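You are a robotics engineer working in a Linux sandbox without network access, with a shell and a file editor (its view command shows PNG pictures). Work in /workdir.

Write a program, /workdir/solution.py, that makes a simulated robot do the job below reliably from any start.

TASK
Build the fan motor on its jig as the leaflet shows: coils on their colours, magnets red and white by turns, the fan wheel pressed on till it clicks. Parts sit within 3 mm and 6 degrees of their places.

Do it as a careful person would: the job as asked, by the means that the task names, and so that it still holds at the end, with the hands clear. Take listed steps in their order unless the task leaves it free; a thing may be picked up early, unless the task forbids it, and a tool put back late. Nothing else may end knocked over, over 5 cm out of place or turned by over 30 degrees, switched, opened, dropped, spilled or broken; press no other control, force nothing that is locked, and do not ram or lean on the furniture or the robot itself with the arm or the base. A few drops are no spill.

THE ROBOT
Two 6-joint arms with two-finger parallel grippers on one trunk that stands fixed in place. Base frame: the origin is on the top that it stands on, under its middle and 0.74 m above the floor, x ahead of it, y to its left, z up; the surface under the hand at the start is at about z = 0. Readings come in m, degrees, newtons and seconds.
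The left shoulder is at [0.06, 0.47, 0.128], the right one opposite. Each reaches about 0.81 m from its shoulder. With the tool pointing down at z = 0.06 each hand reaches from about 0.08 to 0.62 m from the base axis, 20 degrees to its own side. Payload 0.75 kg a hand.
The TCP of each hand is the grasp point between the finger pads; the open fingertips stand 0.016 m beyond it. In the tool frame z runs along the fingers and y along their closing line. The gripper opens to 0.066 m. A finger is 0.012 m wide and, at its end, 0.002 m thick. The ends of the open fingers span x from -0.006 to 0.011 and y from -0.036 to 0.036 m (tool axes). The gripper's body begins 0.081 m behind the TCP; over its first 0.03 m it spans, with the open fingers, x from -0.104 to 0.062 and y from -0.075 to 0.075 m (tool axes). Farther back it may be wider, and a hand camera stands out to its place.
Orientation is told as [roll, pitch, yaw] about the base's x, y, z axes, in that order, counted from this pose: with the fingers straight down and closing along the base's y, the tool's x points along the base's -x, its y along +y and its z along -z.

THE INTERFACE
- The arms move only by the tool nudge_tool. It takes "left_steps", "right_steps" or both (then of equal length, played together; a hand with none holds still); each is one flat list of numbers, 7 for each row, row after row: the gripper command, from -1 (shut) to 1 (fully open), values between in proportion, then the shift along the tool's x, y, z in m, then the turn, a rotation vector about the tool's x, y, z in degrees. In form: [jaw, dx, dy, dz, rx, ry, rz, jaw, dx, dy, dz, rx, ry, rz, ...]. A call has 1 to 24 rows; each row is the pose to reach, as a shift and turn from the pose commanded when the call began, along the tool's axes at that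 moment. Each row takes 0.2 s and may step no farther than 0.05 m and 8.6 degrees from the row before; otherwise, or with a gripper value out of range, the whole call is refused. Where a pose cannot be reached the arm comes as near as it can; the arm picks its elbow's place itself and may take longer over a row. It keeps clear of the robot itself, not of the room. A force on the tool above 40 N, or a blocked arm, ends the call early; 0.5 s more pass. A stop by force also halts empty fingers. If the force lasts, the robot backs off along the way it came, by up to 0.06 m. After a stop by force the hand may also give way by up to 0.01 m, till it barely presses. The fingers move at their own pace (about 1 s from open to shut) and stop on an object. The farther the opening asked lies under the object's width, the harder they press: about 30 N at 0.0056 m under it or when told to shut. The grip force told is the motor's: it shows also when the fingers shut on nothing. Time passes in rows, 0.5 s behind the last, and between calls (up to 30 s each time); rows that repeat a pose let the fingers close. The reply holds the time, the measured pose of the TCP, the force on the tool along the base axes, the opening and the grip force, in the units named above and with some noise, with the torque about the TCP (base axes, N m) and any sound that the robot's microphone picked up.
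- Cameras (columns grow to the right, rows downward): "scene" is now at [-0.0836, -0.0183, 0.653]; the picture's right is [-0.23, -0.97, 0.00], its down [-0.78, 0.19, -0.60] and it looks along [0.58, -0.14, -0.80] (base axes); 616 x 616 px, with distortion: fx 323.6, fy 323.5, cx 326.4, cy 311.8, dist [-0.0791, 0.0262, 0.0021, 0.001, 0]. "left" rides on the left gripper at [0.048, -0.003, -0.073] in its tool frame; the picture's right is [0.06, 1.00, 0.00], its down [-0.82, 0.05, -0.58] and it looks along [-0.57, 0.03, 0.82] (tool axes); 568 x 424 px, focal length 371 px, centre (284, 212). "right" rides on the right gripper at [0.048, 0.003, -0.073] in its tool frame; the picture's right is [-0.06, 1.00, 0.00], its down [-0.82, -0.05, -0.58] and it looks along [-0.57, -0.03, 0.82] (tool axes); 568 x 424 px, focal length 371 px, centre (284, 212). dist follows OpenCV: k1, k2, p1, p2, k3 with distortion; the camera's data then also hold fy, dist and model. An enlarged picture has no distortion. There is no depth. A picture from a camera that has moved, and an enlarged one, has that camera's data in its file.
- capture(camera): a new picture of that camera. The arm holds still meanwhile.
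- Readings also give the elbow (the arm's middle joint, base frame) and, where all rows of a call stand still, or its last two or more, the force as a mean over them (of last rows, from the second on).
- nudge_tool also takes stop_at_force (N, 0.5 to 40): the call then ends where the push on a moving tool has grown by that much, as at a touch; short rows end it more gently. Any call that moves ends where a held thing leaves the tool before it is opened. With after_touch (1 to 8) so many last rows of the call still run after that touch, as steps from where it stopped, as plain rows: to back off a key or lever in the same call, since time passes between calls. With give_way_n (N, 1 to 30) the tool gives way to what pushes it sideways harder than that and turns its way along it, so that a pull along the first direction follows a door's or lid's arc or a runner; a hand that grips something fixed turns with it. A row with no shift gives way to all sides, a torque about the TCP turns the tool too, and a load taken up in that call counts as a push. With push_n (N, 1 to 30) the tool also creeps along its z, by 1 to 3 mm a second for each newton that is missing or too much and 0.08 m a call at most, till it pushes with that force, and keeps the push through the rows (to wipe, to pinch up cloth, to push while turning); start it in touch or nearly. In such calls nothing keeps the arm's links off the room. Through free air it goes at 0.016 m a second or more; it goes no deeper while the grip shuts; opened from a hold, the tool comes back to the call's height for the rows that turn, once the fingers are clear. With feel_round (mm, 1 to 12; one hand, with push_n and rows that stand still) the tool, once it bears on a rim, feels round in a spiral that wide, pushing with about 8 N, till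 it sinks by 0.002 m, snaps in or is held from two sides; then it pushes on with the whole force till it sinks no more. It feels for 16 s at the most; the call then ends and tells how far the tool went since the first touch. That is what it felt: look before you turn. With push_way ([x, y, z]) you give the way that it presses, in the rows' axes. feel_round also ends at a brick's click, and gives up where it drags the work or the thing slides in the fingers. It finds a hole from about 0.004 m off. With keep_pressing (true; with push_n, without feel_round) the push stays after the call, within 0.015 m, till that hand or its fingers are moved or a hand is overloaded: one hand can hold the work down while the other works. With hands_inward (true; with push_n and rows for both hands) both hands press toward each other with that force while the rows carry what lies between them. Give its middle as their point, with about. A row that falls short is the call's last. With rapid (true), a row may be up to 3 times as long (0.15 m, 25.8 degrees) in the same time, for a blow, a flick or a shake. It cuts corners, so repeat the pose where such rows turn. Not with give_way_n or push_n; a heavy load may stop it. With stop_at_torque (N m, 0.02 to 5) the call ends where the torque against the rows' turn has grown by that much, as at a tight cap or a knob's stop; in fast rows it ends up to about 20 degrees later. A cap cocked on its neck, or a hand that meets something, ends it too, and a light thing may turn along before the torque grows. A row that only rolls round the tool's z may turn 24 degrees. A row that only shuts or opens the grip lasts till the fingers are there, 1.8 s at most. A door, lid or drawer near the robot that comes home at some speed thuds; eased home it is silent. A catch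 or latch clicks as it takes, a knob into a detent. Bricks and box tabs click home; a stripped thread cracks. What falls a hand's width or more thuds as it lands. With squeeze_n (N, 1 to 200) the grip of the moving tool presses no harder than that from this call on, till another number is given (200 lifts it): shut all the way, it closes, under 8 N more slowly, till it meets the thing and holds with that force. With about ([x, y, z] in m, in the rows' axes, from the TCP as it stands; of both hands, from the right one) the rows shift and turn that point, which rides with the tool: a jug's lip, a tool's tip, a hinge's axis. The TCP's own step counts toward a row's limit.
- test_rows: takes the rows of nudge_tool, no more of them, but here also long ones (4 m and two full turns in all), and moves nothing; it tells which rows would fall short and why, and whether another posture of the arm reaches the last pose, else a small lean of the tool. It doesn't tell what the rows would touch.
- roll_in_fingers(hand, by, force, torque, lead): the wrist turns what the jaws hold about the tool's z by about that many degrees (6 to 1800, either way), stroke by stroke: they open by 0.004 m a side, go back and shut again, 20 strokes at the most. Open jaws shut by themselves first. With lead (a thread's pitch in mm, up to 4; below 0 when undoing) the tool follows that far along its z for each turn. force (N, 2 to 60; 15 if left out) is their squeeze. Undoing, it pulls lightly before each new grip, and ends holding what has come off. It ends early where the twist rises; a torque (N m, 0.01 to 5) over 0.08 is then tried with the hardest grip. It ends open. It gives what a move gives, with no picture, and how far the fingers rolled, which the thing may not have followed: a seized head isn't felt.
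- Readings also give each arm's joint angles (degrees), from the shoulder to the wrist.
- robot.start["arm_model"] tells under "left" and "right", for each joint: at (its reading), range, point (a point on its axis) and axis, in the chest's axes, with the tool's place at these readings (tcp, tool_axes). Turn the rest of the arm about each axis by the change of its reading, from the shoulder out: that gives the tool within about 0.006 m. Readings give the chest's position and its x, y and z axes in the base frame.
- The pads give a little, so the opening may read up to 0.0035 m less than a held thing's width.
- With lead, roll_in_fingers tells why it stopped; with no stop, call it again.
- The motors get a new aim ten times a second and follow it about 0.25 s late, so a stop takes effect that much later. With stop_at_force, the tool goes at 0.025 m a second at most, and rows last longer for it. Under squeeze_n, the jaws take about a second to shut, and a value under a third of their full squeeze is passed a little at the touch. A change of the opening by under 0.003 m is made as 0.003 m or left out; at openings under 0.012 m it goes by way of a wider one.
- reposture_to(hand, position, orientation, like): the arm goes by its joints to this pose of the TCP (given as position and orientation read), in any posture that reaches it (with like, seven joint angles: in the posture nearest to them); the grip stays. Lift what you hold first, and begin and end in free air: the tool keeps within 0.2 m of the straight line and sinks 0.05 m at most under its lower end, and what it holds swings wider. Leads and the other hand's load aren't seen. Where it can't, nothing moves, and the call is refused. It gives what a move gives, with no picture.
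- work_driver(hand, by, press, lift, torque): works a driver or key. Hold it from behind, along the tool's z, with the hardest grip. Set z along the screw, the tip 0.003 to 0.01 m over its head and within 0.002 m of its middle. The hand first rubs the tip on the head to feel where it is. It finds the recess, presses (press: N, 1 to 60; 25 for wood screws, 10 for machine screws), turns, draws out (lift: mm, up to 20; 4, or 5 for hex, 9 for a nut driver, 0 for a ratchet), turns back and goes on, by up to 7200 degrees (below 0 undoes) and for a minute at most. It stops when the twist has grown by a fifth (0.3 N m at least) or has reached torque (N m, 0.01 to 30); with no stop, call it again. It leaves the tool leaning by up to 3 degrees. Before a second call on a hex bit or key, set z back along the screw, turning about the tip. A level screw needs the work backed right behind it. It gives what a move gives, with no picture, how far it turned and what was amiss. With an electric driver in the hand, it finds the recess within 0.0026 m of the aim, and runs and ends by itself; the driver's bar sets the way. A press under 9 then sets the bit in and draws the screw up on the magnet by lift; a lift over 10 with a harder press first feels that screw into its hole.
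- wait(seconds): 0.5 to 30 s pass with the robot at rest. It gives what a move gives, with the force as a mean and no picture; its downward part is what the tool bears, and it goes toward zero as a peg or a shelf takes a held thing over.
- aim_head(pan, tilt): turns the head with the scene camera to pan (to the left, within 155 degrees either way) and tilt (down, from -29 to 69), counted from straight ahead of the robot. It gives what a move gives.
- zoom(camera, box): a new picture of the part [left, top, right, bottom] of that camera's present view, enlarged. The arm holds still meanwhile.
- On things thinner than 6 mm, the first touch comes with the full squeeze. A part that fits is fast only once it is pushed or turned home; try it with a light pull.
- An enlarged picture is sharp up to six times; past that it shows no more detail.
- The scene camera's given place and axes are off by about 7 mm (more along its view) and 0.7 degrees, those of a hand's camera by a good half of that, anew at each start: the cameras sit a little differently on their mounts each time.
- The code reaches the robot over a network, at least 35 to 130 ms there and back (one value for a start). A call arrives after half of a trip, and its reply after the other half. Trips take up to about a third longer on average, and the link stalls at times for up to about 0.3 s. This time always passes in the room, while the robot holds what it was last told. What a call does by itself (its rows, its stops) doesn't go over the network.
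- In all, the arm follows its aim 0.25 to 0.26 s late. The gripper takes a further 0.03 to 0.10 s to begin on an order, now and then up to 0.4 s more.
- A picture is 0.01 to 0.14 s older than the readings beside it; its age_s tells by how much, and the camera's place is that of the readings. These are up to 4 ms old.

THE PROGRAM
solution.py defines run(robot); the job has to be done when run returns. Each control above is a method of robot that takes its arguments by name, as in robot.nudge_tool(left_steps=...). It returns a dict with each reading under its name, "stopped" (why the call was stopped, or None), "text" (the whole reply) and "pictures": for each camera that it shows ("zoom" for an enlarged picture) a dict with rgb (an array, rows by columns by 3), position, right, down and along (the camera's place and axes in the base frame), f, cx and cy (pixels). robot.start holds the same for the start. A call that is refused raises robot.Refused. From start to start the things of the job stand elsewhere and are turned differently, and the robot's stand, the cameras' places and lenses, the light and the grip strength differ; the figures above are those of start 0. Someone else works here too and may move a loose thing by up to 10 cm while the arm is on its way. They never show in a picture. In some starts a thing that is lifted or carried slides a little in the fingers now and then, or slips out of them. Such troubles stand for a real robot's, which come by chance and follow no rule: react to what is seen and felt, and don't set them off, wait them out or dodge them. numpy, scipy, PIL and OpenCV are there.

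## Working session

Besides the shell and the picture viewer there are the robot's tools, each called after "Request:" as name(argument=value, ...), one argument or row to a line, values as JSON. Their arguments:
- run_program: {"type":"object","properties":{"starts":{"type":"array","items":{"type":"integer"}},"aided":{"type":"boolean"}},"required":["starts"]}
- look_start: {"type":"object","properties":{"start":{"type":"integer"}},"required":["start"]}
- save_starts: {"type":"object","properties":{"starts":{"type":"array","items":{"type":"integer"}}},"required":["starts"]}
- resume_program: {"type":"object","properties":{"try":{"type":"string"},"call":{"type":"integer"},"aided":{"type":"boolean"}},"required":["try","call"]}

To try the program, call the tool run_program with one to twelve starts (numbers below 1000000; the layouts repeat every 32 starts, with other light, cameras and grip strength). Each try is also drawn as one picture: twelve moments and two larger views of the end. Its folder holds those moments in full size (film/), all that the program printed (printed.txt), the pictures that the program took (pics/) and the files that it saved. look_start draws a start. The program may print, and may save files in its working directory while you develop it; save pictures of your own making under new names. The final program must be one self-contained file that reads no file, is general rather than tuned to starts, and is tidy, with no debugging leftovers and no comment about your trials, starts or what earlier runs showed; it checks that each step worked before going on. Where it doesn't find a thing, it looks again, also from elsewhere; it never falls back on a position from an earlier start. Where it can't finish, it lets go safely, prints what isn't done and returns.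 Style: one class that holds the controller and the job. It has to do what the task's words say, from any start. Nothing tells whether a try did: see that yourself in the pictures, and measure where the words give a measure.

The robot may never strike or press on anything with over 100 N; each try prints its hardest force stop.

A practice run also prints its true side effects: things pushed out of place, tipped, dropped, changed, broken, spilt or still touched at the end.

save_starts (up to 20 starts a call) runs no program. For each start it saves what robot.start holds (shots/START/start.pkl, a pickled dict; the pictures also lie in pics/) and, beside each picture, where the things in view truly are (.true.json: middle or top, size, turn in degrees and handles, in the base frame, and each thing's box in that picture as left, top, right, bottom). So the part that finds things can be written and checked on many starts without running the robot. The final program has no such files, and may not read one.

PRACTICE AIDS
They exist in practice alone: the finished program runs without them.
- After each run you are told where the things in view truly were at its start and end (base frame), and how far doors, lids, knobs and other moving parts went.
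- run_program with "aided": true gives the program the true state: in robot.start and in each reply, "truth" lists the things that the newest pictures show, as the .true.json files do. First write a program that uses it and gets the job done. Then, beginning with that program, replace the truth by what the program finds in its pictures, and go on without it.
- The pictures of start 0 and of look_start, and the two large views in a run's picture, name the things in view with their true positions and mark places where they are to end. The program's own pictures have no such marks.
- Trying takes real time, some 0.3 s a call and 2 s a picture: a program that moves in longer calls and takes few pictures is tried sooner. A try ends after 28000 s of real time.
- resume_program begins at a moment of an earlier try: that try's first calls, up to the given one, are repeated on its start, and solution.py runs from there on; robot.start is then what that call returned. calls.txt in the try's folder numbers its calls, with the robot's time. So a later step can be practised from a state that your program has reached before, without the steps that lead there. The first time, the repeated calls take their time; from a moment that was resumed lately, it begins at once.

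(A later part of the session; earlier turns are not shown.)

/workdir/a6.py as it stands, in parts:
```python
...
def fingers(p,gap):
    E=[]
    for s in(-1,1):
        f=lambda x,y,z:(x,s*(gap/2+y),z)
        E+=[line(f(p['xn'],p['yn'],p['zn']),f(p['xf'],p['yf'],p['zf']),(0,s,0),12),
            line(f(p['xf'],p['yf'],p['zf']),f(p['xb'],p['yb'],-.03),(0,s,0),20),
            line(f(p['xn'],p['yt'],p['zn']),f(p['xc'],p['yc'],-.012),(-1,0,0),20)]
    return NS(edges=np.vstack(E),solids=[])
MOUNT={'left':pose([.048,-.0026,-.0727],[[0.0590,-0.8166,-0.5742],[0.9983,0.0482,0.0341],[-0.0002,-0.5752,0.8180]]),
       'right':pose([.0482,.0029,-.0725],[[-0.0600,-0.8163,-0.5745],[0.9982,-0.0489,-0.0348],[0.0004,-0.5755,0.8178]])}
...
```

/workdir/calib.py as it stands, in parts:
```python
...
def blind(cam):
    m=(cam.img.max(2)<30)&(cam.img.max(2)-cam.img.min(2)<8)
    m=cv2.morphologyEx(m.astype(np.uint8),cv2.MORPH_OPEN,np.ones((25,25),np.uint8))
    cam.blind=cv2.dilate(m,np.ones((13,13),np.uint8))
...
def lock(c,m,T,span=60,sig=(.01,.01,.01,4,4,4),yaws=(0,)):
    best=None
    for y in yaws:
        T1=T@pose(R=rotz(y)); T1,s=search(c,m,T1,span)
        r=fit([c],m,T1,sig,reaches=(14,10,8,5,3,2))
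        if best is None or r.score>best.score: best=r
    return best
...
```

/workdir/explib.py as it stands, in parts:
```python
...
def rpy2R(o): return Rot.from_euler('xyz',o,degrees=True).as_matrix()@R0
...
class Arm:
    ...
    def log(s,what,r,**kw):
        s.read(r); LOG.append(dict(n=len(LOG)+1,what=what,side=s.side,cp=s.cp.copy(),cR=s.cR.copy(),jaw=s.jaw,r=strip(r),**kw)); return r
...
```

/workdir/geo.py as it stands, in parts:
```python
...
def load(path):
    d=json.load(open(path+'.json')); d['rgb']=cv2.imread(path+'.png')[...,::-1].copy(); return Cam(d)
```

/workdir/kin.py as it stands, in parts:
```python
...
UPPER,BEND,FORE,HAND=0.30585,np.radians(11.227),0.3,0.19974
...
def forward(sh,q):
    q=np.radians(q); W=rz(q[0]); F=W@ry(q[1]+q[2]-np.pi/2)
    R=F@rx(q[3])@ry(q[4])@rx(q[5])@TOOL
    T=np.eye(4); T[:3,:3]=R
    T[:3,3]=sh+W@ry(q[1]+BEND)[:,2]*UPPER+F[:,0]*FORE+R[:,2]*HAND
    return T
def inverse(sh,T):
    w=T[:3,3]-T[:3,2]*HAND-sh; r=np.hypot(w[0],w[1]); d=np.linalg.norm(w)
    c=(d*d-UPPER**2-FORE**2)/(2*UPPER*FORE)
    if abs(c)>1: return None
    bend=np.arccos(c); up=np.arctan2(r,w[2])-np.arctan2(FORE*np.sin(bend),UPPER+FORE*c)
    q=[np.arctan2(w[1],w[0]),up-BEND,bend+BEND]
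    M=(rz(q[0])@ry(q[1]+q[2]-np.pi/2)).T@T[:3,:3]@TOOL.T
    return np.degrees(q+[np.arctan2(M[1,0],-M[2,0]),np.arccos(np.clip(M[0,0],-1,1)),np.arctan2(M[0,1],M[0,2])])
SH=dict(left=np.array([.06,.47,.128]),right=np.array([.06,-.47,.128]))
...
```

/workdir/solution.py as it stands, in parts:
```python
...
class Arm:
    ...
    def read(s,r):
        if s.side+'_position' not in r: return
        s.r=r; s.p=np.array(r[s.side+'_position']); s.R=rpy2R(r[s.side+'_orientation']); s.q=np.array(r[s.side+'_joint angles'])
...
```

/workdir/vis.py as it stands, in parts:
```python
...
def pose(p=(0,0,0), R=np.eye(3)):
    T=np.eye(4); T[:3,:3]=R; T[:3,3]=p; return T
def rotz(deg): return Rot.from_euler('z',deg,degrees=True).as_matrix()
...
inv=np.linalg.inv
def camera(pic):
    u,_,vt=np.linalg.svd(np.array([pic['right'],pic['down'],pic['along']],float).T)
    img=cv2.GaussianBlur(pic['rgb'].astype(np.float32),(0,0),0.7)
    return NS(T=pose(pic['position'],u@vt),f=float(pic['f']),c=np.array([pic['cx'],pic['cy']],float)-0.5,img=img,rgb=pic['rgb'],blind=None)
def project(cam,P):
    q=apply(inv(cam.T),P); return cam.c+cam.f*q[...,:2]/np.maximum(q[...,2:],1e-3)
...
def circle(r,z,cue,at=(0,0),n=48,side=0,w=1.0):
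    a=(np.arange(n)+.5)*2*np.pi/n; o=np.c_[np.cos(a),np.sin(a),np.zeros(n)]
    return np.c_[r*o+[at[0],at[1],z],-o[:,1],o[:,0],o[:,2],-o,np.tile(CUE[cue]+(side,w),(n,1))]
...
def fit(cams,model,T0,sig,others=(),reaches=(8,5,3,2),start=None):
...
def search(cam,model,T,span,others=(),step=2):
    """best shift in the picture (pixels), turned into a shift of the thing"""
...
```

Request:
run_program(
  starts=[1,5,10],
  aided=true,
)

```text
start 1: the program ran to its end; ended at 99 s after 107 calls; force stops 0; side effects: none; picture: runs/008_start1/film.png
truly, at the start (base frame, m): stator board middle [0.251, 0.119, 0.017], turned -124.0 degrees; red coil middle [0.28, 0.365, 0.008], turned -90.0 degrees; yellow coil middle [0.366, 0.131, 0.008], turned 120.0 degrees; blue coil middle [0.479, 0.149, 0.008], turned 85.0 degrees; red coil middle [0.288, 0.301, 0.008], turned 171.0 degrees; yellow coil middle [0.343, 0.347, 0.008], turned -96.0 degrees; blue coil middle [0.224, 0.258, 0.008], turned 132.0 degrees; red coil middle [0.356, 0.406, 0.008], turned 53.0 degrees; yellow coil middle [0.232, 0.388, 0.008], turned -8.0 degrees; blue coil middle [0.155, 0.295, 0.008], turned -16.0 degrees; double row bearing middle [0.25, -0.186, 0.006], turned 146.0 degrees; rotor disc middle [0.127, -0.16, 0.014], turned 162.0 degrees; red magnet middle [0.264, -0.402, 0.007], turned -133.0 degrees; white magnet middle [0.052, -0.345, 0.007], turned -84.0 degrees; red magnet middle [0.426, -0.361, 0.007], turned -98.0 degrees; white magnet middle [0.233, -0.46, 0.007], turned -41.0 degrees
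truly, at the end (base frame, m): stator board middle [0.251, 0.119, 0.017], turned -124.0 degrees; red coil middle [0.28, 0.365, 0.008], turned -90.0 degrees; yellow coil middle [0.366, 0.131, 0.008], turned 120.0 degrees; blue coil middle [0.479, 0.149, 0.008], turned 85.0 degrees; red coil middle [0.288, 0.301, 0.008], turned 171.0 degrees; yellow coil middle [0.343, 0.347, 0.008], turned -96.0 degrees; blue coil middle [0.224, 0.258, 0.008], turned 132.0 degrees; red coil middle [0.356, 0.406, 0.008], turned 53.0 degrees; yellow coil middle [0.232, 0.388, 0.008], turned -8.0 degrees; blue coil middle [0.155, 0.295, 0.008], turned -16.0 degrees; double row bearing middle [0.25, -0.186, 0.006], turned 146.0 degrees; rotor disc middle [0.127, -0.16, 0.014], turned 162.0 degrees; red magnet middle [0.264, -0.402, 0.007], turned -133.0 degrees; white magnet middle [0.052, -0.345, 0.007], turned -84.0 degrees; red magnet middle [0.426, -0.361, 0.007], turned -98.0 degrees; white magnet middle [0.233, -0.46, 0.007], turned -41.0 degrees

start 5: the program ran to its end; ended at 108 s after 112 calls; force stops 0; side effects: none; picture: runs/008_start5/film.png
truly, at the start (base frame, m): stator board middle [0.192, 0.066, 0.017], turned -152.0 degrees; red coil middle [0.378, 0.101, 0.008], turned 84.0 degrees; yellow coil middle [0.351, 0.155, 0.008], turned 141.0 degrees; blue coil middle [0.276, 0.197, 0.008], turned 74.0 degrees; red coil middle [0.345, 0.356, 0.008], turned -96.0 degrees; yellow coil middle [0.326, 0.282, 0.008], turned 171.0 degrees; blue coil middle [0.073, 0.241, 0.008], turned -130.0 degrees; red coil middle [0.465, 0.455, 0.008], turned -80.0 degrees; yellow coil middle [0.239, 0.441, 0.008], turned -86.0 degrees; blue coil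 middle [0.286, 0.484, 0.008], turned 14.0 degrees; double row bearing middle [0.269, -0.158, 0.006], turned -27.0 degrees; rotor disc middle [0.087, -0.134, 0.014], turned -135.0 degrees; red magnet middle [0.305, -0.206, 0.007], turned 24.0 degrees; white magnet middle [0.188, -0.405, 0.007], turned 141.0 degrees; red magnet middle [0.231, -0.28, 0.007], turned -117.0 degrees; white magnet middle [0.268, -0.372, 0.007], turned -21.0 degrees
truly, at the end (base frame, m): stator board middle [0.192, 0.066, 0.017], turned -152.0 degrees; red coil middle [0.378, 0.101, 0.008], turned 84.0 degrees; yellow coil middle [0.351, 0.155, 0.008], turned 141.0 degrees; blue coil middle [0.276, 0.197, 0.008], turned 74.0 degrees; red coil middle [0.345, 0.356, 0.008], turned -96.0 degrees; yellow coil middle [0.326, 0.282, 0.008], turned 171.0 degrees; blue coil middle [0.073, 0.241, 0.008], turned -130.0 degrees; red coil middle [0.465, 0.455, 0.008], turned -80.0 degrees; yellow coil middle [0.239, 0.441, 0.008], turned -86.0 degrees; blue coil middle [0.286, 0.484, 0.008], turned 14.0 degrees; double row bearing middle [0.269, -0.158, 0.006], turned -27.0 degrees; rotor disc middle [0.087, -0.134, 0.014], turned -135.0 degrees; red magnet middle [0.305, -0.206, 0.007], turned 24.0 degrees; white magnet middle [0.188, -0.405, 0.007], turned 141.0 degrees; red magnet middle [0.231, -0.28, 0.007], turned -117.0 degrees; white magnet middle [0.268, -0.372, 0.007], turned -21.0 degrees

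start 10: the program ran to its end; ended at 87 s after 91 calls; force stops 0; side effects: none; picture: runs/008_start10/film.png
truly, at the start (base frame, m): stator board middle [0.411, 0.137, 0.017], turned 78.0 degrees; red coil middle [0.297, 0.185, 0.008], turned -99.0 degrees; yellow coil middle [0.24, 0.209, 0.008], turned -113.0 degrees; blue coil middle [0.35, 0.261, 0.008], turned -66.0 degrees; red coil middle [0.281, 0.273, 0.008], turned -122.0 degrees; yellow coil middle [0.363, 0.314, 0.008], turned -93.0 degrees; blue coil middle [0.155, 0.235, 0.008], turned 59.0 degrees; red coil middle [0.375, 0.354, 0.008], turned -93.0 degrees; yellow coil middle [0.107, 0.237, 0.008], turned -42.0 degrees; blue coil middle [0.196, 0.375, 0.008], turned -72.0 degrees; double row bearing middle [0.147, -0.058, 0.006], turned -36.0 degrees; rotor disc middle [0.299, -0.254, 0.014], turned 159.0 degrees; red magnet middle [0.107, -0.233, 0.007], turned -59.0 degrees; white magnet middle [0.309, -0.395, 0.007], turned -68.0 degrees; red magnet middle [0.253, -0.429, 0.007], turned 83.0 degrees; white magnet middle [0.174, -0.374, 0.007], turned -96.0 degrees
truly, at the end (base frame, m): stator board middle [0.411, 0.137, 0.017], turned 78.0 degrees; red coil middle [0.297, 0.185, 0.008], turned -99.0 degrees; yellow coil middle [0.24, 0.209, 0.008], turned -113.0 degrees; blue coil middle [0.35, 0.261, 0.008], turned -66.0 degrees; red coil middle [0.281, 0.273, 0.008], turned -122.0 degrees; yellow coil middle [0.363, 0.314, 0.008], turned -93.0 degrees; blue coil middle [0.155, 0.235, 0.008], turned 59.0 degrees; red coil middle [0.375, 0.354, 0.008], turned -93.0 degrees; yellow coil middle [0.107, 0.237, 0.008], turned -42.0 degrees; blue coil middle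 [0.196, 0.375, 0.008], turned -72.0 degrees; double row bearing middle [0.147, -0.058, 0.006], turned -36.0 degrees; rotor disc middle [0.299, -0.254, 0.014], turned 159.0 degrees; red magnet middle [0.107, -0.233, 0.007], turned -59.0 degrees; white magnet middle [0.309, -0.395, 0.007], turned -68.0 degrees; red magnet middle [0.253, -0.429, 0.007], turned 83.0 degrees; white magnet middle [0.174, -0.374, 0.007], turned -96.0 degrees
```

```bash
cd /workdir; cat > models.py <<'EOF'
from vis import *
import a6
from a3 import M as BOARD
FP=dict(xn=.00946,yn=.00004,zn=.01628,xf=-.00017,yf=-.00017,zf=.01579,xb=-.0174,yb=.0046,yt=.00189,xc=.0154,yc=.0138)
FP=dict(xn=.00946,yn=.00004,zn=.01728,xf=-.00017,yf=-.00017,zf=.01679,xb=-.0174,yb=.00471,yt=.00189,xc=.01549,yc=.01419)
def coil(c,R=.0104):
    k=R/.01115
    return NS(edges=np.vstack([circle(R,.016,c,n=48),circle(.00524*k,.016,'dark',n=24),circle(R,.016-.016*k,c,n=48,side=1)]),solids=[])
def magnet(c): return NS(edges=np.vstack([circle(.01,.014,c,n=48),circle(.01,.00145,c,n=48,side=1)]),solids=[])
BEARING=NS(edges=np.vstack([circle(.00973,.012,'dark',n=48),circle(.00577,.012,'white',n=32),circle(.00473,.012,'dark',n=24),circle(.011,.0114,'any',n=48),circle(.011,.0004,'any',n=48,side=1)]),solids=[])
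E=[circle(.052,.007,'white',n=72,side=-1),circle(.052,.007,'any',n=72,side=1,w=.5),circle(.0137,.0274,'any',n=32),circle(.015,.0258,'any',n=32,side=1,w=.5)]
for a in np.radians(60*np.arange(6)): E.append(circle(.01054,.007,'dark',.038*np.array([np.cos(a),np.sin(a)]),24))
ROTOR=NS(edges=np.vstack(E),solids=[(0,0,.0155,.007,.0248)])
MODELS={'stator board':BOARD,'rotor disc':ROTOR,'double row bearing':BEARING,'red magnet':magnet('red'),'white magnet':magnet('white'),**{c+' coil':coil(c) for c in('red','yellow','blue')}}
EOF
cat > a7.py <<'EOF'
from calib import *
from models import *
from kin import *
from explib import rpy2R
import sys
np.set_printoptions(suppress=True,linewidth=200,precision=2,floatmode='fixed',sign=' ')
OUT={}
for run in ['008_start1','008_start5','008_start10']:
  L=pickle.load(open(f'runs/{run}/log.pkl','rb'))
  for side in('left','right'):
    obs=[]; F=[]
    for i,e in enumerate(L):
        if e['side']!=side: continue
        if e['what'] in('move','repo'): mv=e
        if e.get('tag')=='f':
            c=camera(e['r']['pictures'][side]); c.T=a6.MOUNT[side]; m=a6.fingers(FP,mv['r'][side+'_finger_gap'])
            T,_=search(c,m,np.eye(4),40); r=fit([c],m,np.eye(4),(.004,.004,.004,.25,.25,.25),reaches=(14,10,8,5,3),start=T); F.append(r.T)
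            print(run,side,'fingers %.2f'%r.score,r.T[:3,3]*1e3,Rot.from_matrix(r.T[:3,:3]).as_rotvec(degrees=True))
        if e.get('tag')=='v' and not (e['what']=='cap' and i+1<len(L) and L[i+1]['what']=='zoom'):
            c=camera(list(e['r']['pictures'].values())[0]); blind(c)
            Tr=pose(mv['r'][side+'_position'],rpy2R(mv['r'][side+'_orientation'])); q=inverse(SH[side],Tr)
            mount=inv(F[0])@a6.MOUNT[side]; c.T=Tr@mount
            cand=[(np.linalg.norm(project(c,t['centre'])-(284,(212 if e['what']=='zoom' else 128))),t) for t in e['r']['truth'] if t['name'] in MODELS]
            d,t=min(cand,key=lambda x:x[0])
            big=t['size'][0]>.05
            Tt=pose(np.array(t['centre'])*[1,1,0],rotz(t['yaw']+90 if 'board' in t['name'] else t['yaw']))
            r=lock(c,MODELS[t['name']],Tt,70 if big else 150,sig=(.02,.02,.02,5,5,5))
            if r.score>.7: obs.append((t['name'],q,mount,inv(c.T)@r.T,Tt,r.cov,c.T))
            else: print('  bad',t['name'],r.score)
    OUT[run,side]=obs
pickle.dump(OUT,open('tmp/obs.pkl','wb'))
EOF
time python3 a7.py
cat > a8.py <<'EOF'
from vis import *
from kin import *
import pickle
from scipy.optimize import least_squares
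np.set_printoptions(suppress=True,linewidth=200,precision=2,floatmode='fixed',sign=' ')
OUT=pickle.load(open('tmp/obs.pkl','rb'))
def torque(q):
    q=np.radians(q); T=forward(np.zeros(3),np.degrees(np.r_[0,q[1:]])); z=T[:3,2]
    e=UPPER*np.sin(q[1]+BEND); f=FORE*np.sin(q[1]+q[2]); h=z[0]*.1
    return np.array([0,(1.9*e+1.05*f+.7*h),(1.05*f+.7*h),0,.7*h,0])
def true(side,q,x):
    t=torque(q); return forward(SH[side],q+x[:6]+t*np.r_[0,x[6],x[7],0,x[8],0])@pose(x[9:12]*1e-3,Rot.from_rotvec(x[12:15],degrees=True).as_matrix())
for (run,side),obs in OUT.items():
    def errs(x):
        out=[]
        for name,q,mount,Z,Tt,cov,Tc in obs:
            T=true(side,q,x)@mount@Z
            out.append(np.r_[(T[:3,3]-Tt[:3,3])*1e3,Rot.from_matrix(T[:3,:3]@Tt[:3,:3].T).as_rotvec(degrees=True)])
        return np.array(out)
    big=np.array(['board' in o[0] or 'rotor' in o[0] for o in obs])
    W=np.where(big[:,None],[2,2,2,10,10,1],[1,1,.7,2,2,0])
    print(run,side,len(obs),'raw rms',np.sqrt((errs(np.zeros(15))**2).mean(0)))
    for lab,sg in (('offs',[3]*6+[1e-3]*9),('offs+flex',[3]*6+[3]*3+[1e-3]*6),('+tool',[3]*6+[3]*3+[1]*3+[.5]*3)):
        s=least_squares(lambda x:np.r_[(errs(x)*W).ravel(),x/sg],np.zeros(15),loss='soft_l1')
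        E=errs(s.x); print('  ',lab,s.x,'\n       big',np.sqrt((E[big]**2).mean(0))[:5],'small',np.sqrt((E[~big]**2).mean(0))[:5],E[~big,2].mean())
EOF
python3 a8.py
```

```text
008_start1 left fingers 0.50 [ 2.12  2.03  2.64] [ 0.36  0.02 -0.54]
008_start1 left fingers 1.00 [ 4.64  3.93 -5.05] [ 0.06  0.01  0.06]
008_start1 right fingers 1.00 [ 3.89  3.07  0.24] [-0.25 -0.03 -0.27]
008_start1 right fingers 1.00 [ 4.01  3.09 -0.09] [-0.22 -0.05 -0.24]
  bad double row bearing 0.5573291741202298
008_start5 left fingers 0.65 [ 0.85 -2.54 -4.55] [ 0.06 -0.05 -0.14]
008_start5 left fingers 0.99 [ 2.13 -1.32 -8.47] [-0.09 -0.04  0.35]
008_start5 right fingers 0.99 [ 0.71 -2.74  0.95] [ 0.27  0.15 -0.07]
008_start5 right fingers 0.99 [ 0.76 -2.69  0.77] [ 0.23  0.06 -0.20]
  bad double row bearing 0.5527224048526334
008_start10 left fingers 0.79 [ 4.33  5.12 -1.53] [ 0.11 -0.01 -0.15]
008_start10 left fingers 0.94 [ 4.46  5.07 -1.91] [ 0.14 -0.10 -0.03]
008_start10 right fingers 1.00 [ 0.01 -3.81  2.60] [-0.04 -0.05  0.08]
008_start10 right fingers 1.00 [ 0.29 -3.73  1.86] [-0.07 -0.12  0.00]
  bad double row bearing 0.6247894097655922
008_start1 left 10 raw rms [  7.53  13.57   6.03   3.89   2.48   0.41]
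   offs [ 1.20 -0.63  1.54 -4.48 -2.59  0.88  0.00 -0.00 -0.00 -0.00 -0.00  0.00  0.00 -0.00  0.00] 
       big [ 4.60  4.15  0.89  0.07  0.38] small [ 5.11  3.41  1.43  0.72  1.38] 0.9805923388706977
   offs+flex [  1.06  -0.41   3.42  -4.51  -2.38   1.63  -0.26  -6.74 -17.44  -0.00  -0.00   0.00   0.00  -0.00   0.00] 
       big [ 4.07  3.01  0.69  0.15  0.46] small [ 3.87  3.29  1.55  0.72  1.39] 0.8448886091497604
   +tool [ 1.16 -1.30  0.86 -4.45 -1.07  1.72  0.90 -0.29 -3.84 -2.77 -1.96  6.01  0.66 -0.09  0.04] 
       big [ 0.19  0.35  0.19  0.32  0.08] small [ 0.78  1.56  1.16  0.58  1.36] 1.1173390978234388
008_start1 right 10 raw rms [ 5.35  8.15  6.66  1.69  3.43  1.78]
   offs [-1.65 -0.51 -0.46  3.73  2.27 -0.06 -0.00 -0.00  0.00  0.00 -0.00 -0.00 -0.00  0.00 -0.00] 
       big [ 1.54  0.51  0.27  0.11  0.19] small [ 2.79  1.59  2.98  0.13  0.13] 2.8513412178979847
   offs+flex [-1.65 -0.53 -0.25  3.73  2.27 -0.06  0.03 -0.70  0.69  0.00 -0.00 -0.00 -0.00  0.00 -0.00] 
       big [ 1.55  0.49  0.28  0.11  0.19] small [ 2.86  1.61  2.90  0.13  0.12] 2.767131541614634
   +tool [-1.57 -0.36 -0.31  3.60  2.32 -0.42 -0.04 -1.22  0.55  0.80 -1.33  0.00 -0.28  0.10 -0.01] 
       big [ 1.39  0.53  0.16  0.14  0.12] small [ 1.19  0.89  2.42  0.13  0.09] 2.242158626311011
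008_start5 left 10 raw rms [ 2.76  2.08  1.59  0.54  1.69  1.33]
   offs [ 0.08  0.29 -0.12 -0.79  0.19 -1.76  0.00 -0.00 -0.00 -0.00 -0.00  0.00  0.00 -0.00 -0.00] 
       big [ 0.60  1.73  0.47  0.19  0.11] small [ 3.78  2.03  1.06  0.81  1.73] 0.48055676413688114
   offs+flex [  0.02   0.15   0.37  -0.73   0.26  -2.05   0.29  -1.63 -10.87  -0.00  -0.00   0.00   0.00  -0.00  -0.00] 
       big [ 0.59  1.25  0.21  0.15  0.10] small [ 3.78  1.30  1.12  0.92  1.77] 0.6068062230136183
   +tool [ 0.29 -0.03  0.29 -0.55  0.19 -1.66 -0.13 -1.08  0.72 -1.94 -1.31  2.70  0.40 -0.09 -0.04] 
       big [ 0.19  0.23  0.26  0.07  0.05] small [ 0.67  0.59  0.45  0.91  1.74] 0.21227070808362694
008_start5 right 11 raw rms [ 8.10  6.45  6.90  1.90  2.78  2.12]
   offs [-0.92 -0.48  0.08  3.46 -0.05  0.73  0.00  0.00 -0.00 -0.00  0.00  0.00 -0.00 -0.00  0.00] 
       big [ 0.53  0.88  1.22  0.22  0.14] small [ 1.43  1.37  0.90  0.29  0.34] -0.8948843544840009
   offs+flex [-0.93 -0.97  0.98  3.44 -0.01  0.81  0.76 -2.88  0.44 -0.00  0.00  0.00 -0.00 -0.00  0.00] 
       big [ 0.59  0.50  0.29  0.25  0.12] small [ 1.60  1.14  0.32  0.22  0.24] -0.15800275738202715
   +tool [-1.03 -0.85  0.83  3.43 -0.19  0.68  0.60 -2.11  2.35 -0.54  1.04 -0.31 -0.10 -0.10  0.02] 
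       big [ 0.33  0.29  0.34  0.19  0.11] small [ 0.46  1.01  0.41  0.19  0.10] -0.3812658294032785
008_start10 left 10 raw rms [ 2.16  3.75  1.31  1.43  0.82  0.21]
   offs [-0.03  0.60 -1.00  0.61  1.57 -0.34 -0.00 -0.00  0.00 -0.00 -0.00  0.00  0.00  0.00 -0.00] 
       big [ 0.65  0.29  0.35  0.12  0.09] small [ 1.14  1.29  1.39  0.95  1.01] 1.3407266594011593
   offs+flex [ 0.00  1.10 -0.54  0.58  1.60 -0.30 -0.77 -1.82  1.50 -0.00 -0.00  0.00  0.00  0.00 -0.00] 
       big [ 0.53  0.30  0.34  0.08  0.05] small [ 1.17  1.09  0.63  1.01  0.96] 0.47002587613290586
   +tool [-0.06  0.96 -0.28  0.64  1.38 -0.43 -0.69 -1.82  0.87 -1.15 -0.19 -0.43 -0.00  0.14 -0.01] 
       big [ 0.13  0.25  0.15  0.04  0.01] small [ 0.92  0.70  0.40  0.89  0.93] 0.2676599185005753
008_start10 right 6 raw rms [ 3.02  1.31  1.67  0.74  0.96  3.15]
   offs [ 0.54 -0.00 -0.27 -0.98  0.00 -2.85 -0.00  0.00  0.00 -0.00  0.00  0.00 -0.00  0.00 -0.00] 
       big [ 0.60  0.43  0.26  0.16  0.08] small [ 0.27  0.33  0.33  0.18  0.08] -0.25804892077130326
   offs+flex [ 0.51  0.10 -0.11 -0.96 -0.01 -2.93 -0.32 -0.61  2.28 -0.00  0.00  0.00 -0.00  0.00 -0.00] 
       big [ 0.49  0.51  0.37  0.13  0.07] small [ 0.23  0.28  0.45  0.18  0.11] -0.38765314074740154
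   +tool [ 0.62 -0.07  0.03 -1.06 -0.16 -2.93  0.22 -0.62  0.64 -0.88 -0.17 -0.58 -0.16  0.14 -0.06] 
       big [ 0.31  0.09  0.09  0.02  0.04] small [ 0.57  0.36  0.23  0.04  0.06] -0.19379087810655893
real	0m11.816s
user	0m11.483s
sys	0m0.265s
```

```bash
cd /workdir
mkdir -p src; cat > src/a_geometry.py <<'EOF'
"""Builds the fan motor on its jig, step by step as the leaflet shows.

Every part is found by fitting a model of its edges to the camera pictures. The same fits
calibrate each arm as it works, and a friction model lets the soft joints settle on a pose.
Lengths are in metres, angles in degrees, poses are 4 x 4 matrices in the base frame.
"""
from types import SimpleNamespace as NS

import cv2
import numpy as np
from numpy.linalg import inv, norm
from scipy.spatial.transform import Rotation

# ---------------------------------------------------------------- geometry

UP = np.array([0.0, 0.0, 1.0])
FINGERS_DOWN = np.diag([-1.0, 1.0, -1.0])


def rot_x(angle):
    c, s = np.cos(np.radians(angle)), np.sin(np.radians(angle))
    return np.array([[1, 0, 0], [0, c, -s], [0, s, c]])


def rot_y(angle):
    c, s = np.cos(np.radians(angle)), np.sin(np.radians(angle))
    return np.array([[c, 0, s], [0, 1, 0], [-s, 0, c]])


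def rot_z(angle):
    c, s = np.cos(np.radians(angle)), np.sin(np.radians(angle))
    return np.array([[c, -s, 0], [s, c, 0], [0, 0, 1]])


def pose(place=(0, 0, 0), axes=np.eye(3)):
    T = np.eye(4)
    T[:3, :3], T[:3, 3] = axes, place
    return T


def upright(x, y, z=0.0, yaw=0.0):
    return pose((x, y, z), rot_z(yaw))


def shifted(T, by):
    return pose(T[:3, 3] + by, T[:3, :3])


def apply(T, points):
    return np.asarray(points, float) @ T[:3, :3].T + T[:3, 3]


def difference(A, B):
    """Shift and rotation vector (radians) that take pose B to pose A."""
    return np.r_[A[:3, 3] - B[:3, 3], Rotation.from_matrix(A[:3, :3] @ B[:3, :3].T).as_rotvec()]


def changed(T, step):
    """The inverse of difference()."""
    return pose(T[:3, 3] + step[:3], Rotation.from_rotvec(step[3:]).as_matrix() @ T[:3, :3])


def direction(angle):
    return rot_z(angle)[:, 0]


def bearing_of(vector):
    return np.degrees(np.arctan2(vector[1], vector[0]))


def yaw_of(T):
    return bearing_of(T[:3, 0])


def tilt_of(T):
    return np.degrees(np.arccos(np.clip(T[2, 2], -1, 1)))


def wrapped(angle, period=360.0):
    return (angle + period / 2) % period - period / 2


def apart(A, B):
    """Level distance between two poses."""
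    return norm(A[:2, 3] - B[:2, 3])


def tool_axes(heading, lean):
    """Fingers down, the camera looking along the heading, the fingertips leaning that way."""
    return rot_z(heading) @ rot_y(-lean) @ FINGERS_DOWN


# ---------------------------------------------------------------- the arms

SHOULDER = {"left": np.array([0.06, 0.47, 0.128]), "right": np.array([0.06, -0.47, 0.128])}
UPPER_ARM, ELBOW_OFFSET, FOREARM, HAND = 0.30585, 11.227, 0.3, 0.19974
MAX_GAP = 0.066
TIP = np.array([0.0046, 0.0, 0.015])      # between the fingertips, in the tool frame
SAG = np.array([0, -1.5, -2.7, -2.0, -2.0, 0])      # degrees of command per unit of load()
FRICTION = np.array([0.3, 0.75, 0.55, 0.15, 0.17, 0.3])
# An arm's calibration: joint offsets, flex of two joints, base shift, tool shift and turn.
CALIBRATION_SIGMA = np.r_[1.2, 0.8, 1.0, 3.0, 2.5, 2.5, 1.0, 1.5,
                          0.008, 0.008, 0.003, [0.0008] * 3, [0.25] * 3]


def forward(side, q):
    """Tool pose at the joint angles: waist, shoulder, elbow, roll, pitch, twist."""
    waist = rot_z(q[0])
    forearm = waist @ rot_y(q[1] + q[2] - 90)
    axes = forearm @ rot_x(q[3]) @ rot_y(q[4]) @ rot_x(q[5]) @ rot_y(90) @ rot_z(0)
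    elbow = SHOULDER[side] + UPPER_ARM * waist @ rot_y(q[1] + ELBOW_OFFSET)[:, 2]
    return pose(elbow + FOREARM * forearm[:, 0] + HAND * axes[:, 2], axes)


def inverse(side, T):
    """Joint angles for a tool pose; beyond its reach the arm is stretched toward it."""
    wrist = T[:3, 3] - HAND * T[:3, 2] - SHOULDER[side]
    cos = (wrist @ wrist - UPPER_ARM ** 2 - FOREARM ** 2) / (2 * UPPER_ARM * FOREARM)
    bend = np.arccos(np.clip(cos, -1, 1))
    slant = np.arctan2(norm(wrist[:2]), wrist[2]) - np.arctan2(
        FOREARM * np.sin(bend), UPPER_ARM + FOREARM * np.cos(bend))
    q = [bearing_of(wrist), np.degrees(slant) - ELBOW_OFFSET, np.degrees(bend) + ELBOW_OFFSET]
    M = (rot_z(q[0]) @ rot_y(q[1] + q[2] - 90)).T @ T[:3, :3] @ rot_y(-90)
    return np.r_[q, np.degrees([np.arctan2(M[1, 0], -M[2, 0]), np.arccos(np.clip(M[0, 0], -1, 1)),
                                np.arctan2(M[0, 1], M[0, 2])])]


def load(q):
    """Gravity's torque on each joint, in kg m."""
    forearm = rot_y(q[1] + q[2] - 90)
    rolled = forearm @ rot_x(q[3])
    hand = np.cross(0.07 * (rolled @ rot_y(q[4]))[:, 0], -UP)
    elbow = 1.05 * FOREARM * forearm[0, 0] + hand[1]
    shoulder = elbow + 1.9 * UPPER_ARM * np.sin(np.radians(q[1] + ELBOW_OFFSET))
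    return np.array([0, shoulder, elbow, hand @ forearm[:, 0], hand @ rolled[:, 1], 0])


def joint_errors(calibration, q):
    return calibration[:6] + np.r_[0, calibration[6:8], 0, 0, 0] * load(q)


def tool_error(calibration):
    return changed(np.eye(4), np.r_[calibration[11:14], np.radians(calibration[14:])])


def true_pose(side, calibration, q):
    """Where the tool really is when the joints read q."""
    T = forward(side, q + joint_errors(calibration, q)) @ tool_error(calibration)
    return shifted(T, calibration[8:11])


def joints_for(side, calibration, T):
    """The inverse of true_pose()."""
    q = inverse(side, shifted(T, -calibration[8:11]) @ inv(tool_error(calibration)))
    return q - joint_errors(calibration, q - calibration[:6])

EOF
sed -i 's/ @ rot_y(90) @ rot_z(0)/ @ rot_y(90)/' src/a_geometry.py
cat > e5.py <<'EOF'
import pickle
def readpose(r,side): return pose(r[side+'_position'],Rotation.from_euler('xyz',r[side+'_orientation'],degrees=True).as_matrix()@FINGERS_DOWN)
LOG=[]
class A:
    def __init__(s,robot,side): s.robot=robot; s.side=side; s.bias=np.zeros(6); s.band=FRICTION.copy()
    def upd(s,r): s.T=readpose(r,s.side); s.q=inverse(s.side,s.T)
    def repo(s,T):
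        r=s.robot.reposture_to(hand=s.side,position=list(T[:3,3]),orientation=list(Rotation.from_matrix(T[:3,:3]@FINGERS_DOWN).as_euler('xyz',degrees=True))); s.cmd=T; s.upd(r)
    def play(s,qs,hold=0):
        rows=[]; prev=s.q; q0=s.q
        for q in qs:
            d=np.tanh((q-prev)/0.03); prev=q
            qc=q+SAG*load(q)+s.bias+s.band*d; T=forward(s.side,qc); D=inv(s.cmd)@T
            rows+=[1.0,*D[:3,3],*Rotation.from_matrix(D[:3,:3]).as_rotvec(degrees=True)]
        rows+=rows[-7:]*hold
        r=s.robot.nudge_tool(**{s.side+'_steps':[float(x) for x in rows]}); s.cmd=T; s.upd(r)
        e=qc-s.q-SAG*load(s.q)-s.bias; mv=s.q-q0
        LOG.append(dict(side=s.side,q0=q0,qs=np.array(qs),qc=qc,q=s.q,d=d,bias=s.bias.copy(),band=s.band.copy(),r={k:v for k,v in r.items() if k!='truth'},hold=hold))
        way=np.where((np.abs(mv)>0.08)&(np.abs(d)>.9),np.sign(d),np.where(np.abs(e)>s.band,np.sign(e),0))
        err=(e-way*s.band)*np.abs(way)
        s.bias+=0.4*err; s.band=np.clip(s.band+0.2*way*err,0.4*FRICTION,2*FRICTION)
    def line(s,T,step=0.025,hold=0):
        d=difference(T,s.T); n=int(max(1,np.ceil(norm(d[:3])/step),np.ceil(np.degrees(norm(d[3:]))/5)))
        s.play([inverse(s.side,changed(s.T,d*k/n)) for k in range(1,n+1)],hold)
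def run(robot):
    rng=np.random.default_rng(0)
    for side,sy in(('left',1),('right',-1)):
        a=A(robot,side)
        for r,lean in((0.55,8),(0.66,27),(0.3,20)):
            h=-sy*55; P=SHOULDER[side]*[1,1,0]+r*direction(h)+[0,0,.09]
            a.repo(pose(P+[0,0,.03]-.02*direction(h),tool_axes(h,lean)))
            for k in range(5):
                T=pose(P+rng.uniform(-.012,.012,3),tool_axes(h,lean)); a.line(shifted(T,[0,0,.015])); out=[]
                for it in range(5):
                    a.line(T,hold=k%2); out.append(np.round(rot_z(-h)@(a.T[:3,3]-T[:3,3])*1e3,1).tolist())
                for it in range(3):
                    T=shifted(T,[0,0,-.002]); a.line(T,hold=k%2); out.append(np.round(rot_z(-h)@(a.T[:3,3]-T[:3,3])*1e3,1).tolist())
                print(side,r,str(out).replace(', ',' '))
            print(np.round(a.bias,2),np.round(a.band,2))
        a.repo(pose([.3,sy*.47,.2],tool_axes(0,0)))
    pickle.dump(LOG,open('log.pkl','wb'))
EOF
python3 - <<'EOF'
exec(open('/workdir/src/a_geometry.py').read())
import kin
q=np.array([20,10,80,15,60,-30.]); print(np.abs(forward('left',q)-kin.forward(kin.SH['left'],q)).max(), inverse('left',forward('left',q)), load(q))
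EOF
cat src/a_geometry.py e5.py > solution.py
```

```text
5.551115123125783e-17 [ 20.  10.  80.  15.  60. -30.] [ 0.          0.56040075  0.35       -0.01569007  0.0338074   0.        ]
```

Request:
run_program(
  starts=[7],
  aided=true,
)

```text
start 7: the program ran to its end; ended at 249 s after 278 calls; force stops 0; side effects: none; picture: runs/009_start7/film.png
truly, at the start (base frame, m): stator board middle [0.133, 0.114, 0.017], turned 161.0 degrees; red coil middle [0.241, 0.243, 0.008], turned -54.0 degrees; yellow coil middle [0.336, 0.342, 0.008], turned -54.0 degrees; blue coil middle [0.498, 0.357, 0.008], turned -89.0 degrees; red coil middle [0.427, 0.404, 0.008], turned -58.0 degrees; yellow coil middle [0.323, 0.425, 0.008], turned 100.0 degrees; blue coil middle [0.306, 0.285, 0.008], turned -59.0 degrees; red coil middle [0.23, 0.434, 0.008], turned -115.0 degrees; yellow coil middle [0.345, 0.471, 0.008], turned -103.0 degrees; blue coil middle [0.437, 0.452, 0.008], turned 120.0 degrees; double row bearing middle [0.44, 0.573, 0.006], turned 101.0 degrees; rotor disc middle [0.198, -0.061, 0.014], turned 105.0 degrees; red magnet middle [0.065, -0.163, 0.007], turned 130.0 degrees; white magnet middle [0.171, -0.35, 0.007], turned -171.0 degrees; red magnet middle [0.269, -0.189, 0.007], turned -109.0 degrees; white magnet middle [0.31, -0.322, 0.007], turned -166.0 degrees
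truly, at the end (base frame, m): stator board middle [0.133, 0.114, 0.017], turned 161.0 degrees; red coil middle [0.241, 0.243, 0.008], turned -54.0 degrees; yellow coil middle [0.336, 0.342, 0.008], turned -54.0 degrees; blue coil middle [0.498, 0.357, 0.008], turned -89.0 degrees; red coil middle [0.427, 0.404, 0.008], turned -58.0 degrees; yellow coil middle [0.323, 0.425, 0.008], turned 100.0 degrees; blue coil middle [0.306, 0.285, 0.008], turned -59.0 degrees; red coil middle [0.23, 0.434, 0.008], turned -115.0 degrees; yellow coil middle [0.345, 0.471, 0.008], turned -103.0 degrees; blue coil middle [0.437, 0.452, 0.008], turned 120.0 degrees; double row bearing middle [0.44, 0.573, 0.006], turned 101.0 degrees; rotor disc middle [0.198, -0.061, 0.014], turned 105.0 degrees; red magnet middle [0.065, -0.163, 0.007], turned 130.0 degrees; white magnet middle [0.171, -0.35, 0.007], turned -171.0 degrees; red magnet middle [0.269, -0.189, 0.007], turned -109.0 degrees; white magnet middle [0.31, -0.322, 0.007], turned -166.0 degrees
 -0.3 0.9] [-0.5 -0.6 0.2]]
left 0.3 [[0.5 -0.3 0.9] [0.3 -0.4 0.2] [0.2 0.8 -0.2] [-2.7 0.7 -0.6] [0.2 0.5 0.2] [-0.0 -0.3 0.8] [0.4 -0.7 0.1] [-0.3 0.5 -0.7]]
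[ 0.11 -0.1   0.33 -0.09 -0.25  0.18] [0.31 0.43 0.48 0.1  0.07 0.31]
right 0.55 [[1.6 -0.5 1.2] [0.3 -0.4 -0.8] [-1.4 0.0 -0.9] [0.5 1.5 -0.5] [0.2 0.9 -0.6] [-0.7 -0.7 -2.8] [0.3 -0.1 0.9] [-0.0 0.8 0.1]]
right 0.55 [[-0.4 -1.6 1.7] [0.1 -1.3 1.0] [1.3 -1.3 0.7] [0.8 -1.2 0.6] [0.3 0.2 0.7] [-1.4 0.9 -3.5] [2.4 0.1 3.6] [1.2 1.2 0.9]]
right 0.55 [[0.7 0.6 -0.2] [-0.0 -0.1 1.3] [0.4 -0.0 -0.5] [-0.5 -0.2 -0.4] [0.2 -0.1 -0.2] [-0.4 0.5 -2.3] [0.2 -0.1 -1.4] [0.4 -0.1 1.1]]
right 0.55 [[0.3 0.2 1.7] [-1.7 -0.1 -2.4] [1.0 0.0 3.0] [-0.6 0.1 0.7] [-1.4 0.0 -2.1] [0.7 -0.1 0.9] [1.0 -0.4 1.5] [0.9 -0.3 3.3]]
right 0.55 [[0.5 -0.2 0.4] [-0.5 -0.8 -0.5] [0.4 -0.5 -0.5] [0.2 -0.5 -1.4] [0.3 0.8 -0.2] [-0.6 -0.3 -1.1] [0.1 -0.1 0.5] [0.7 0.2 0.8]]
[ 0.01 -0.14  0.07 -0.01  0.18  0.11] [0.31 0.77 0.41 0.06 0.07 0.21]
right 0.66 [[1.1 0.5 2.1] [0.5 0.2 0.2] [-1.6 -0.0 -2.9] [-0.6 0.8 1.0] [1.1 0.7 1.0] [1.6 -0.2 2.2] [-0.2 -0.3 -3.1] [-1.1 -0.1 -1.3]]
right 0.66 [[0.1 -0.9 -0.8] [-0.0 -0.7 -0.6] [-0.6 -0.4 -0.8] [1.2 -0.0 4.1] [1.6 -0.4 1.8] [-0.0 -0.0 -0.5] [-0.1 0.4 1.3] [0.2 0.2 -1.7]]
right 0.66 [[-0.3 0.3 -0.3] [-0.1 -0.6 -0.9] [0.1 -0.7 -0.7] [0.6 -0.8 -1.6] [-0.2 -0.8 -0.6] [-0.1 -0.8 1.7] [0.7 -0.6 2.9] [-0.9 -0.2 -6.2]]
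right 0.66 [[-0.8 0.3 -1.6] [-0.3 -0.1 1.4] [-0.6 -0.2 1.3] [0.1 -0.3 -2.6] [0.2 0.1 1.5] [0.9 0.0 3.3] [0.4 -0.2 1.7] [-1.3 0.1 -3.2]]
right 0.66 [[0.7 -1.3 -0.5] [-0.6 -0.4 -0.7] [0.3 0.4 -0.1] [0.4 0.7 -0.1] [0.7 0.5 -2.7] [-0.5 0.7 2.1] [-0.4 -0.4 0.4] [0.7 0.1 -0.5]]
[ 0.02 -0.47  0.62  0.07 -0.23 -0.12] [0.31 0.85 0.62 0.14 0.32 0.29]
right 0.3 [[-2.9 0.3 -3.0] [-0.4 0.3 -1.3] [1.6 0.1 4.8] [0.1 -0.1 -2.1] [-0.4 -0.0 3.3] [-1.0 0.2 -1.5] [-1.2 0.8 -1.3] [0.1 -0.8 -0.8]]
right 0.3 [[0.9 -0.3 0.8] [0.8 0.0 0.3] [-2.7 0.1 -1.0] [1.9 -0.3 1.9] [-1.1 0.0 -0.7] [-0.3 -0.2 -1.0] [0.3 -0.6 0.0] [0.2 -0.6 0.4]]
right 0.3 [[0.8 -0.2 -0.4] [-0.3 -0.1 0.1] [0.2 -0.1 0.4] [0.0 -0.1 0.3] [-0.6 0.4 -0.2] [-0.3 0.3 -0.6] [-0.4 0.3 -0.1] [-0.4 -1.2 -0.1]]
right 0.3 [[0.6 1.2 0.6] [-0.7 -0.5 -0.2] [-0.6 -0.8 -1.0] [1.5 -0.7 1.0] [-0.4 0.2 -0.3] [-0.7 0.5 -1.0] [0.0 0.5 -0.4] [0.6 0.4 0.4]]
right 0.3 [[-0.6 -0.7 1.1] [0.4 -0.3 -0.7] [0.5 -0.8 1.1] [-0.2 -0.4 0.5] [-0.6 -0.0 0.2] [-0.6 0.2 0.2] [-0.9 -0.2 -2.0] [0.7 -0.2 1.0]]
[ 0.1  -0.31  0.41  0.   -0.04 -0.  ] [0.43 0.44 0.39 0.27 0.19 0.19]
```

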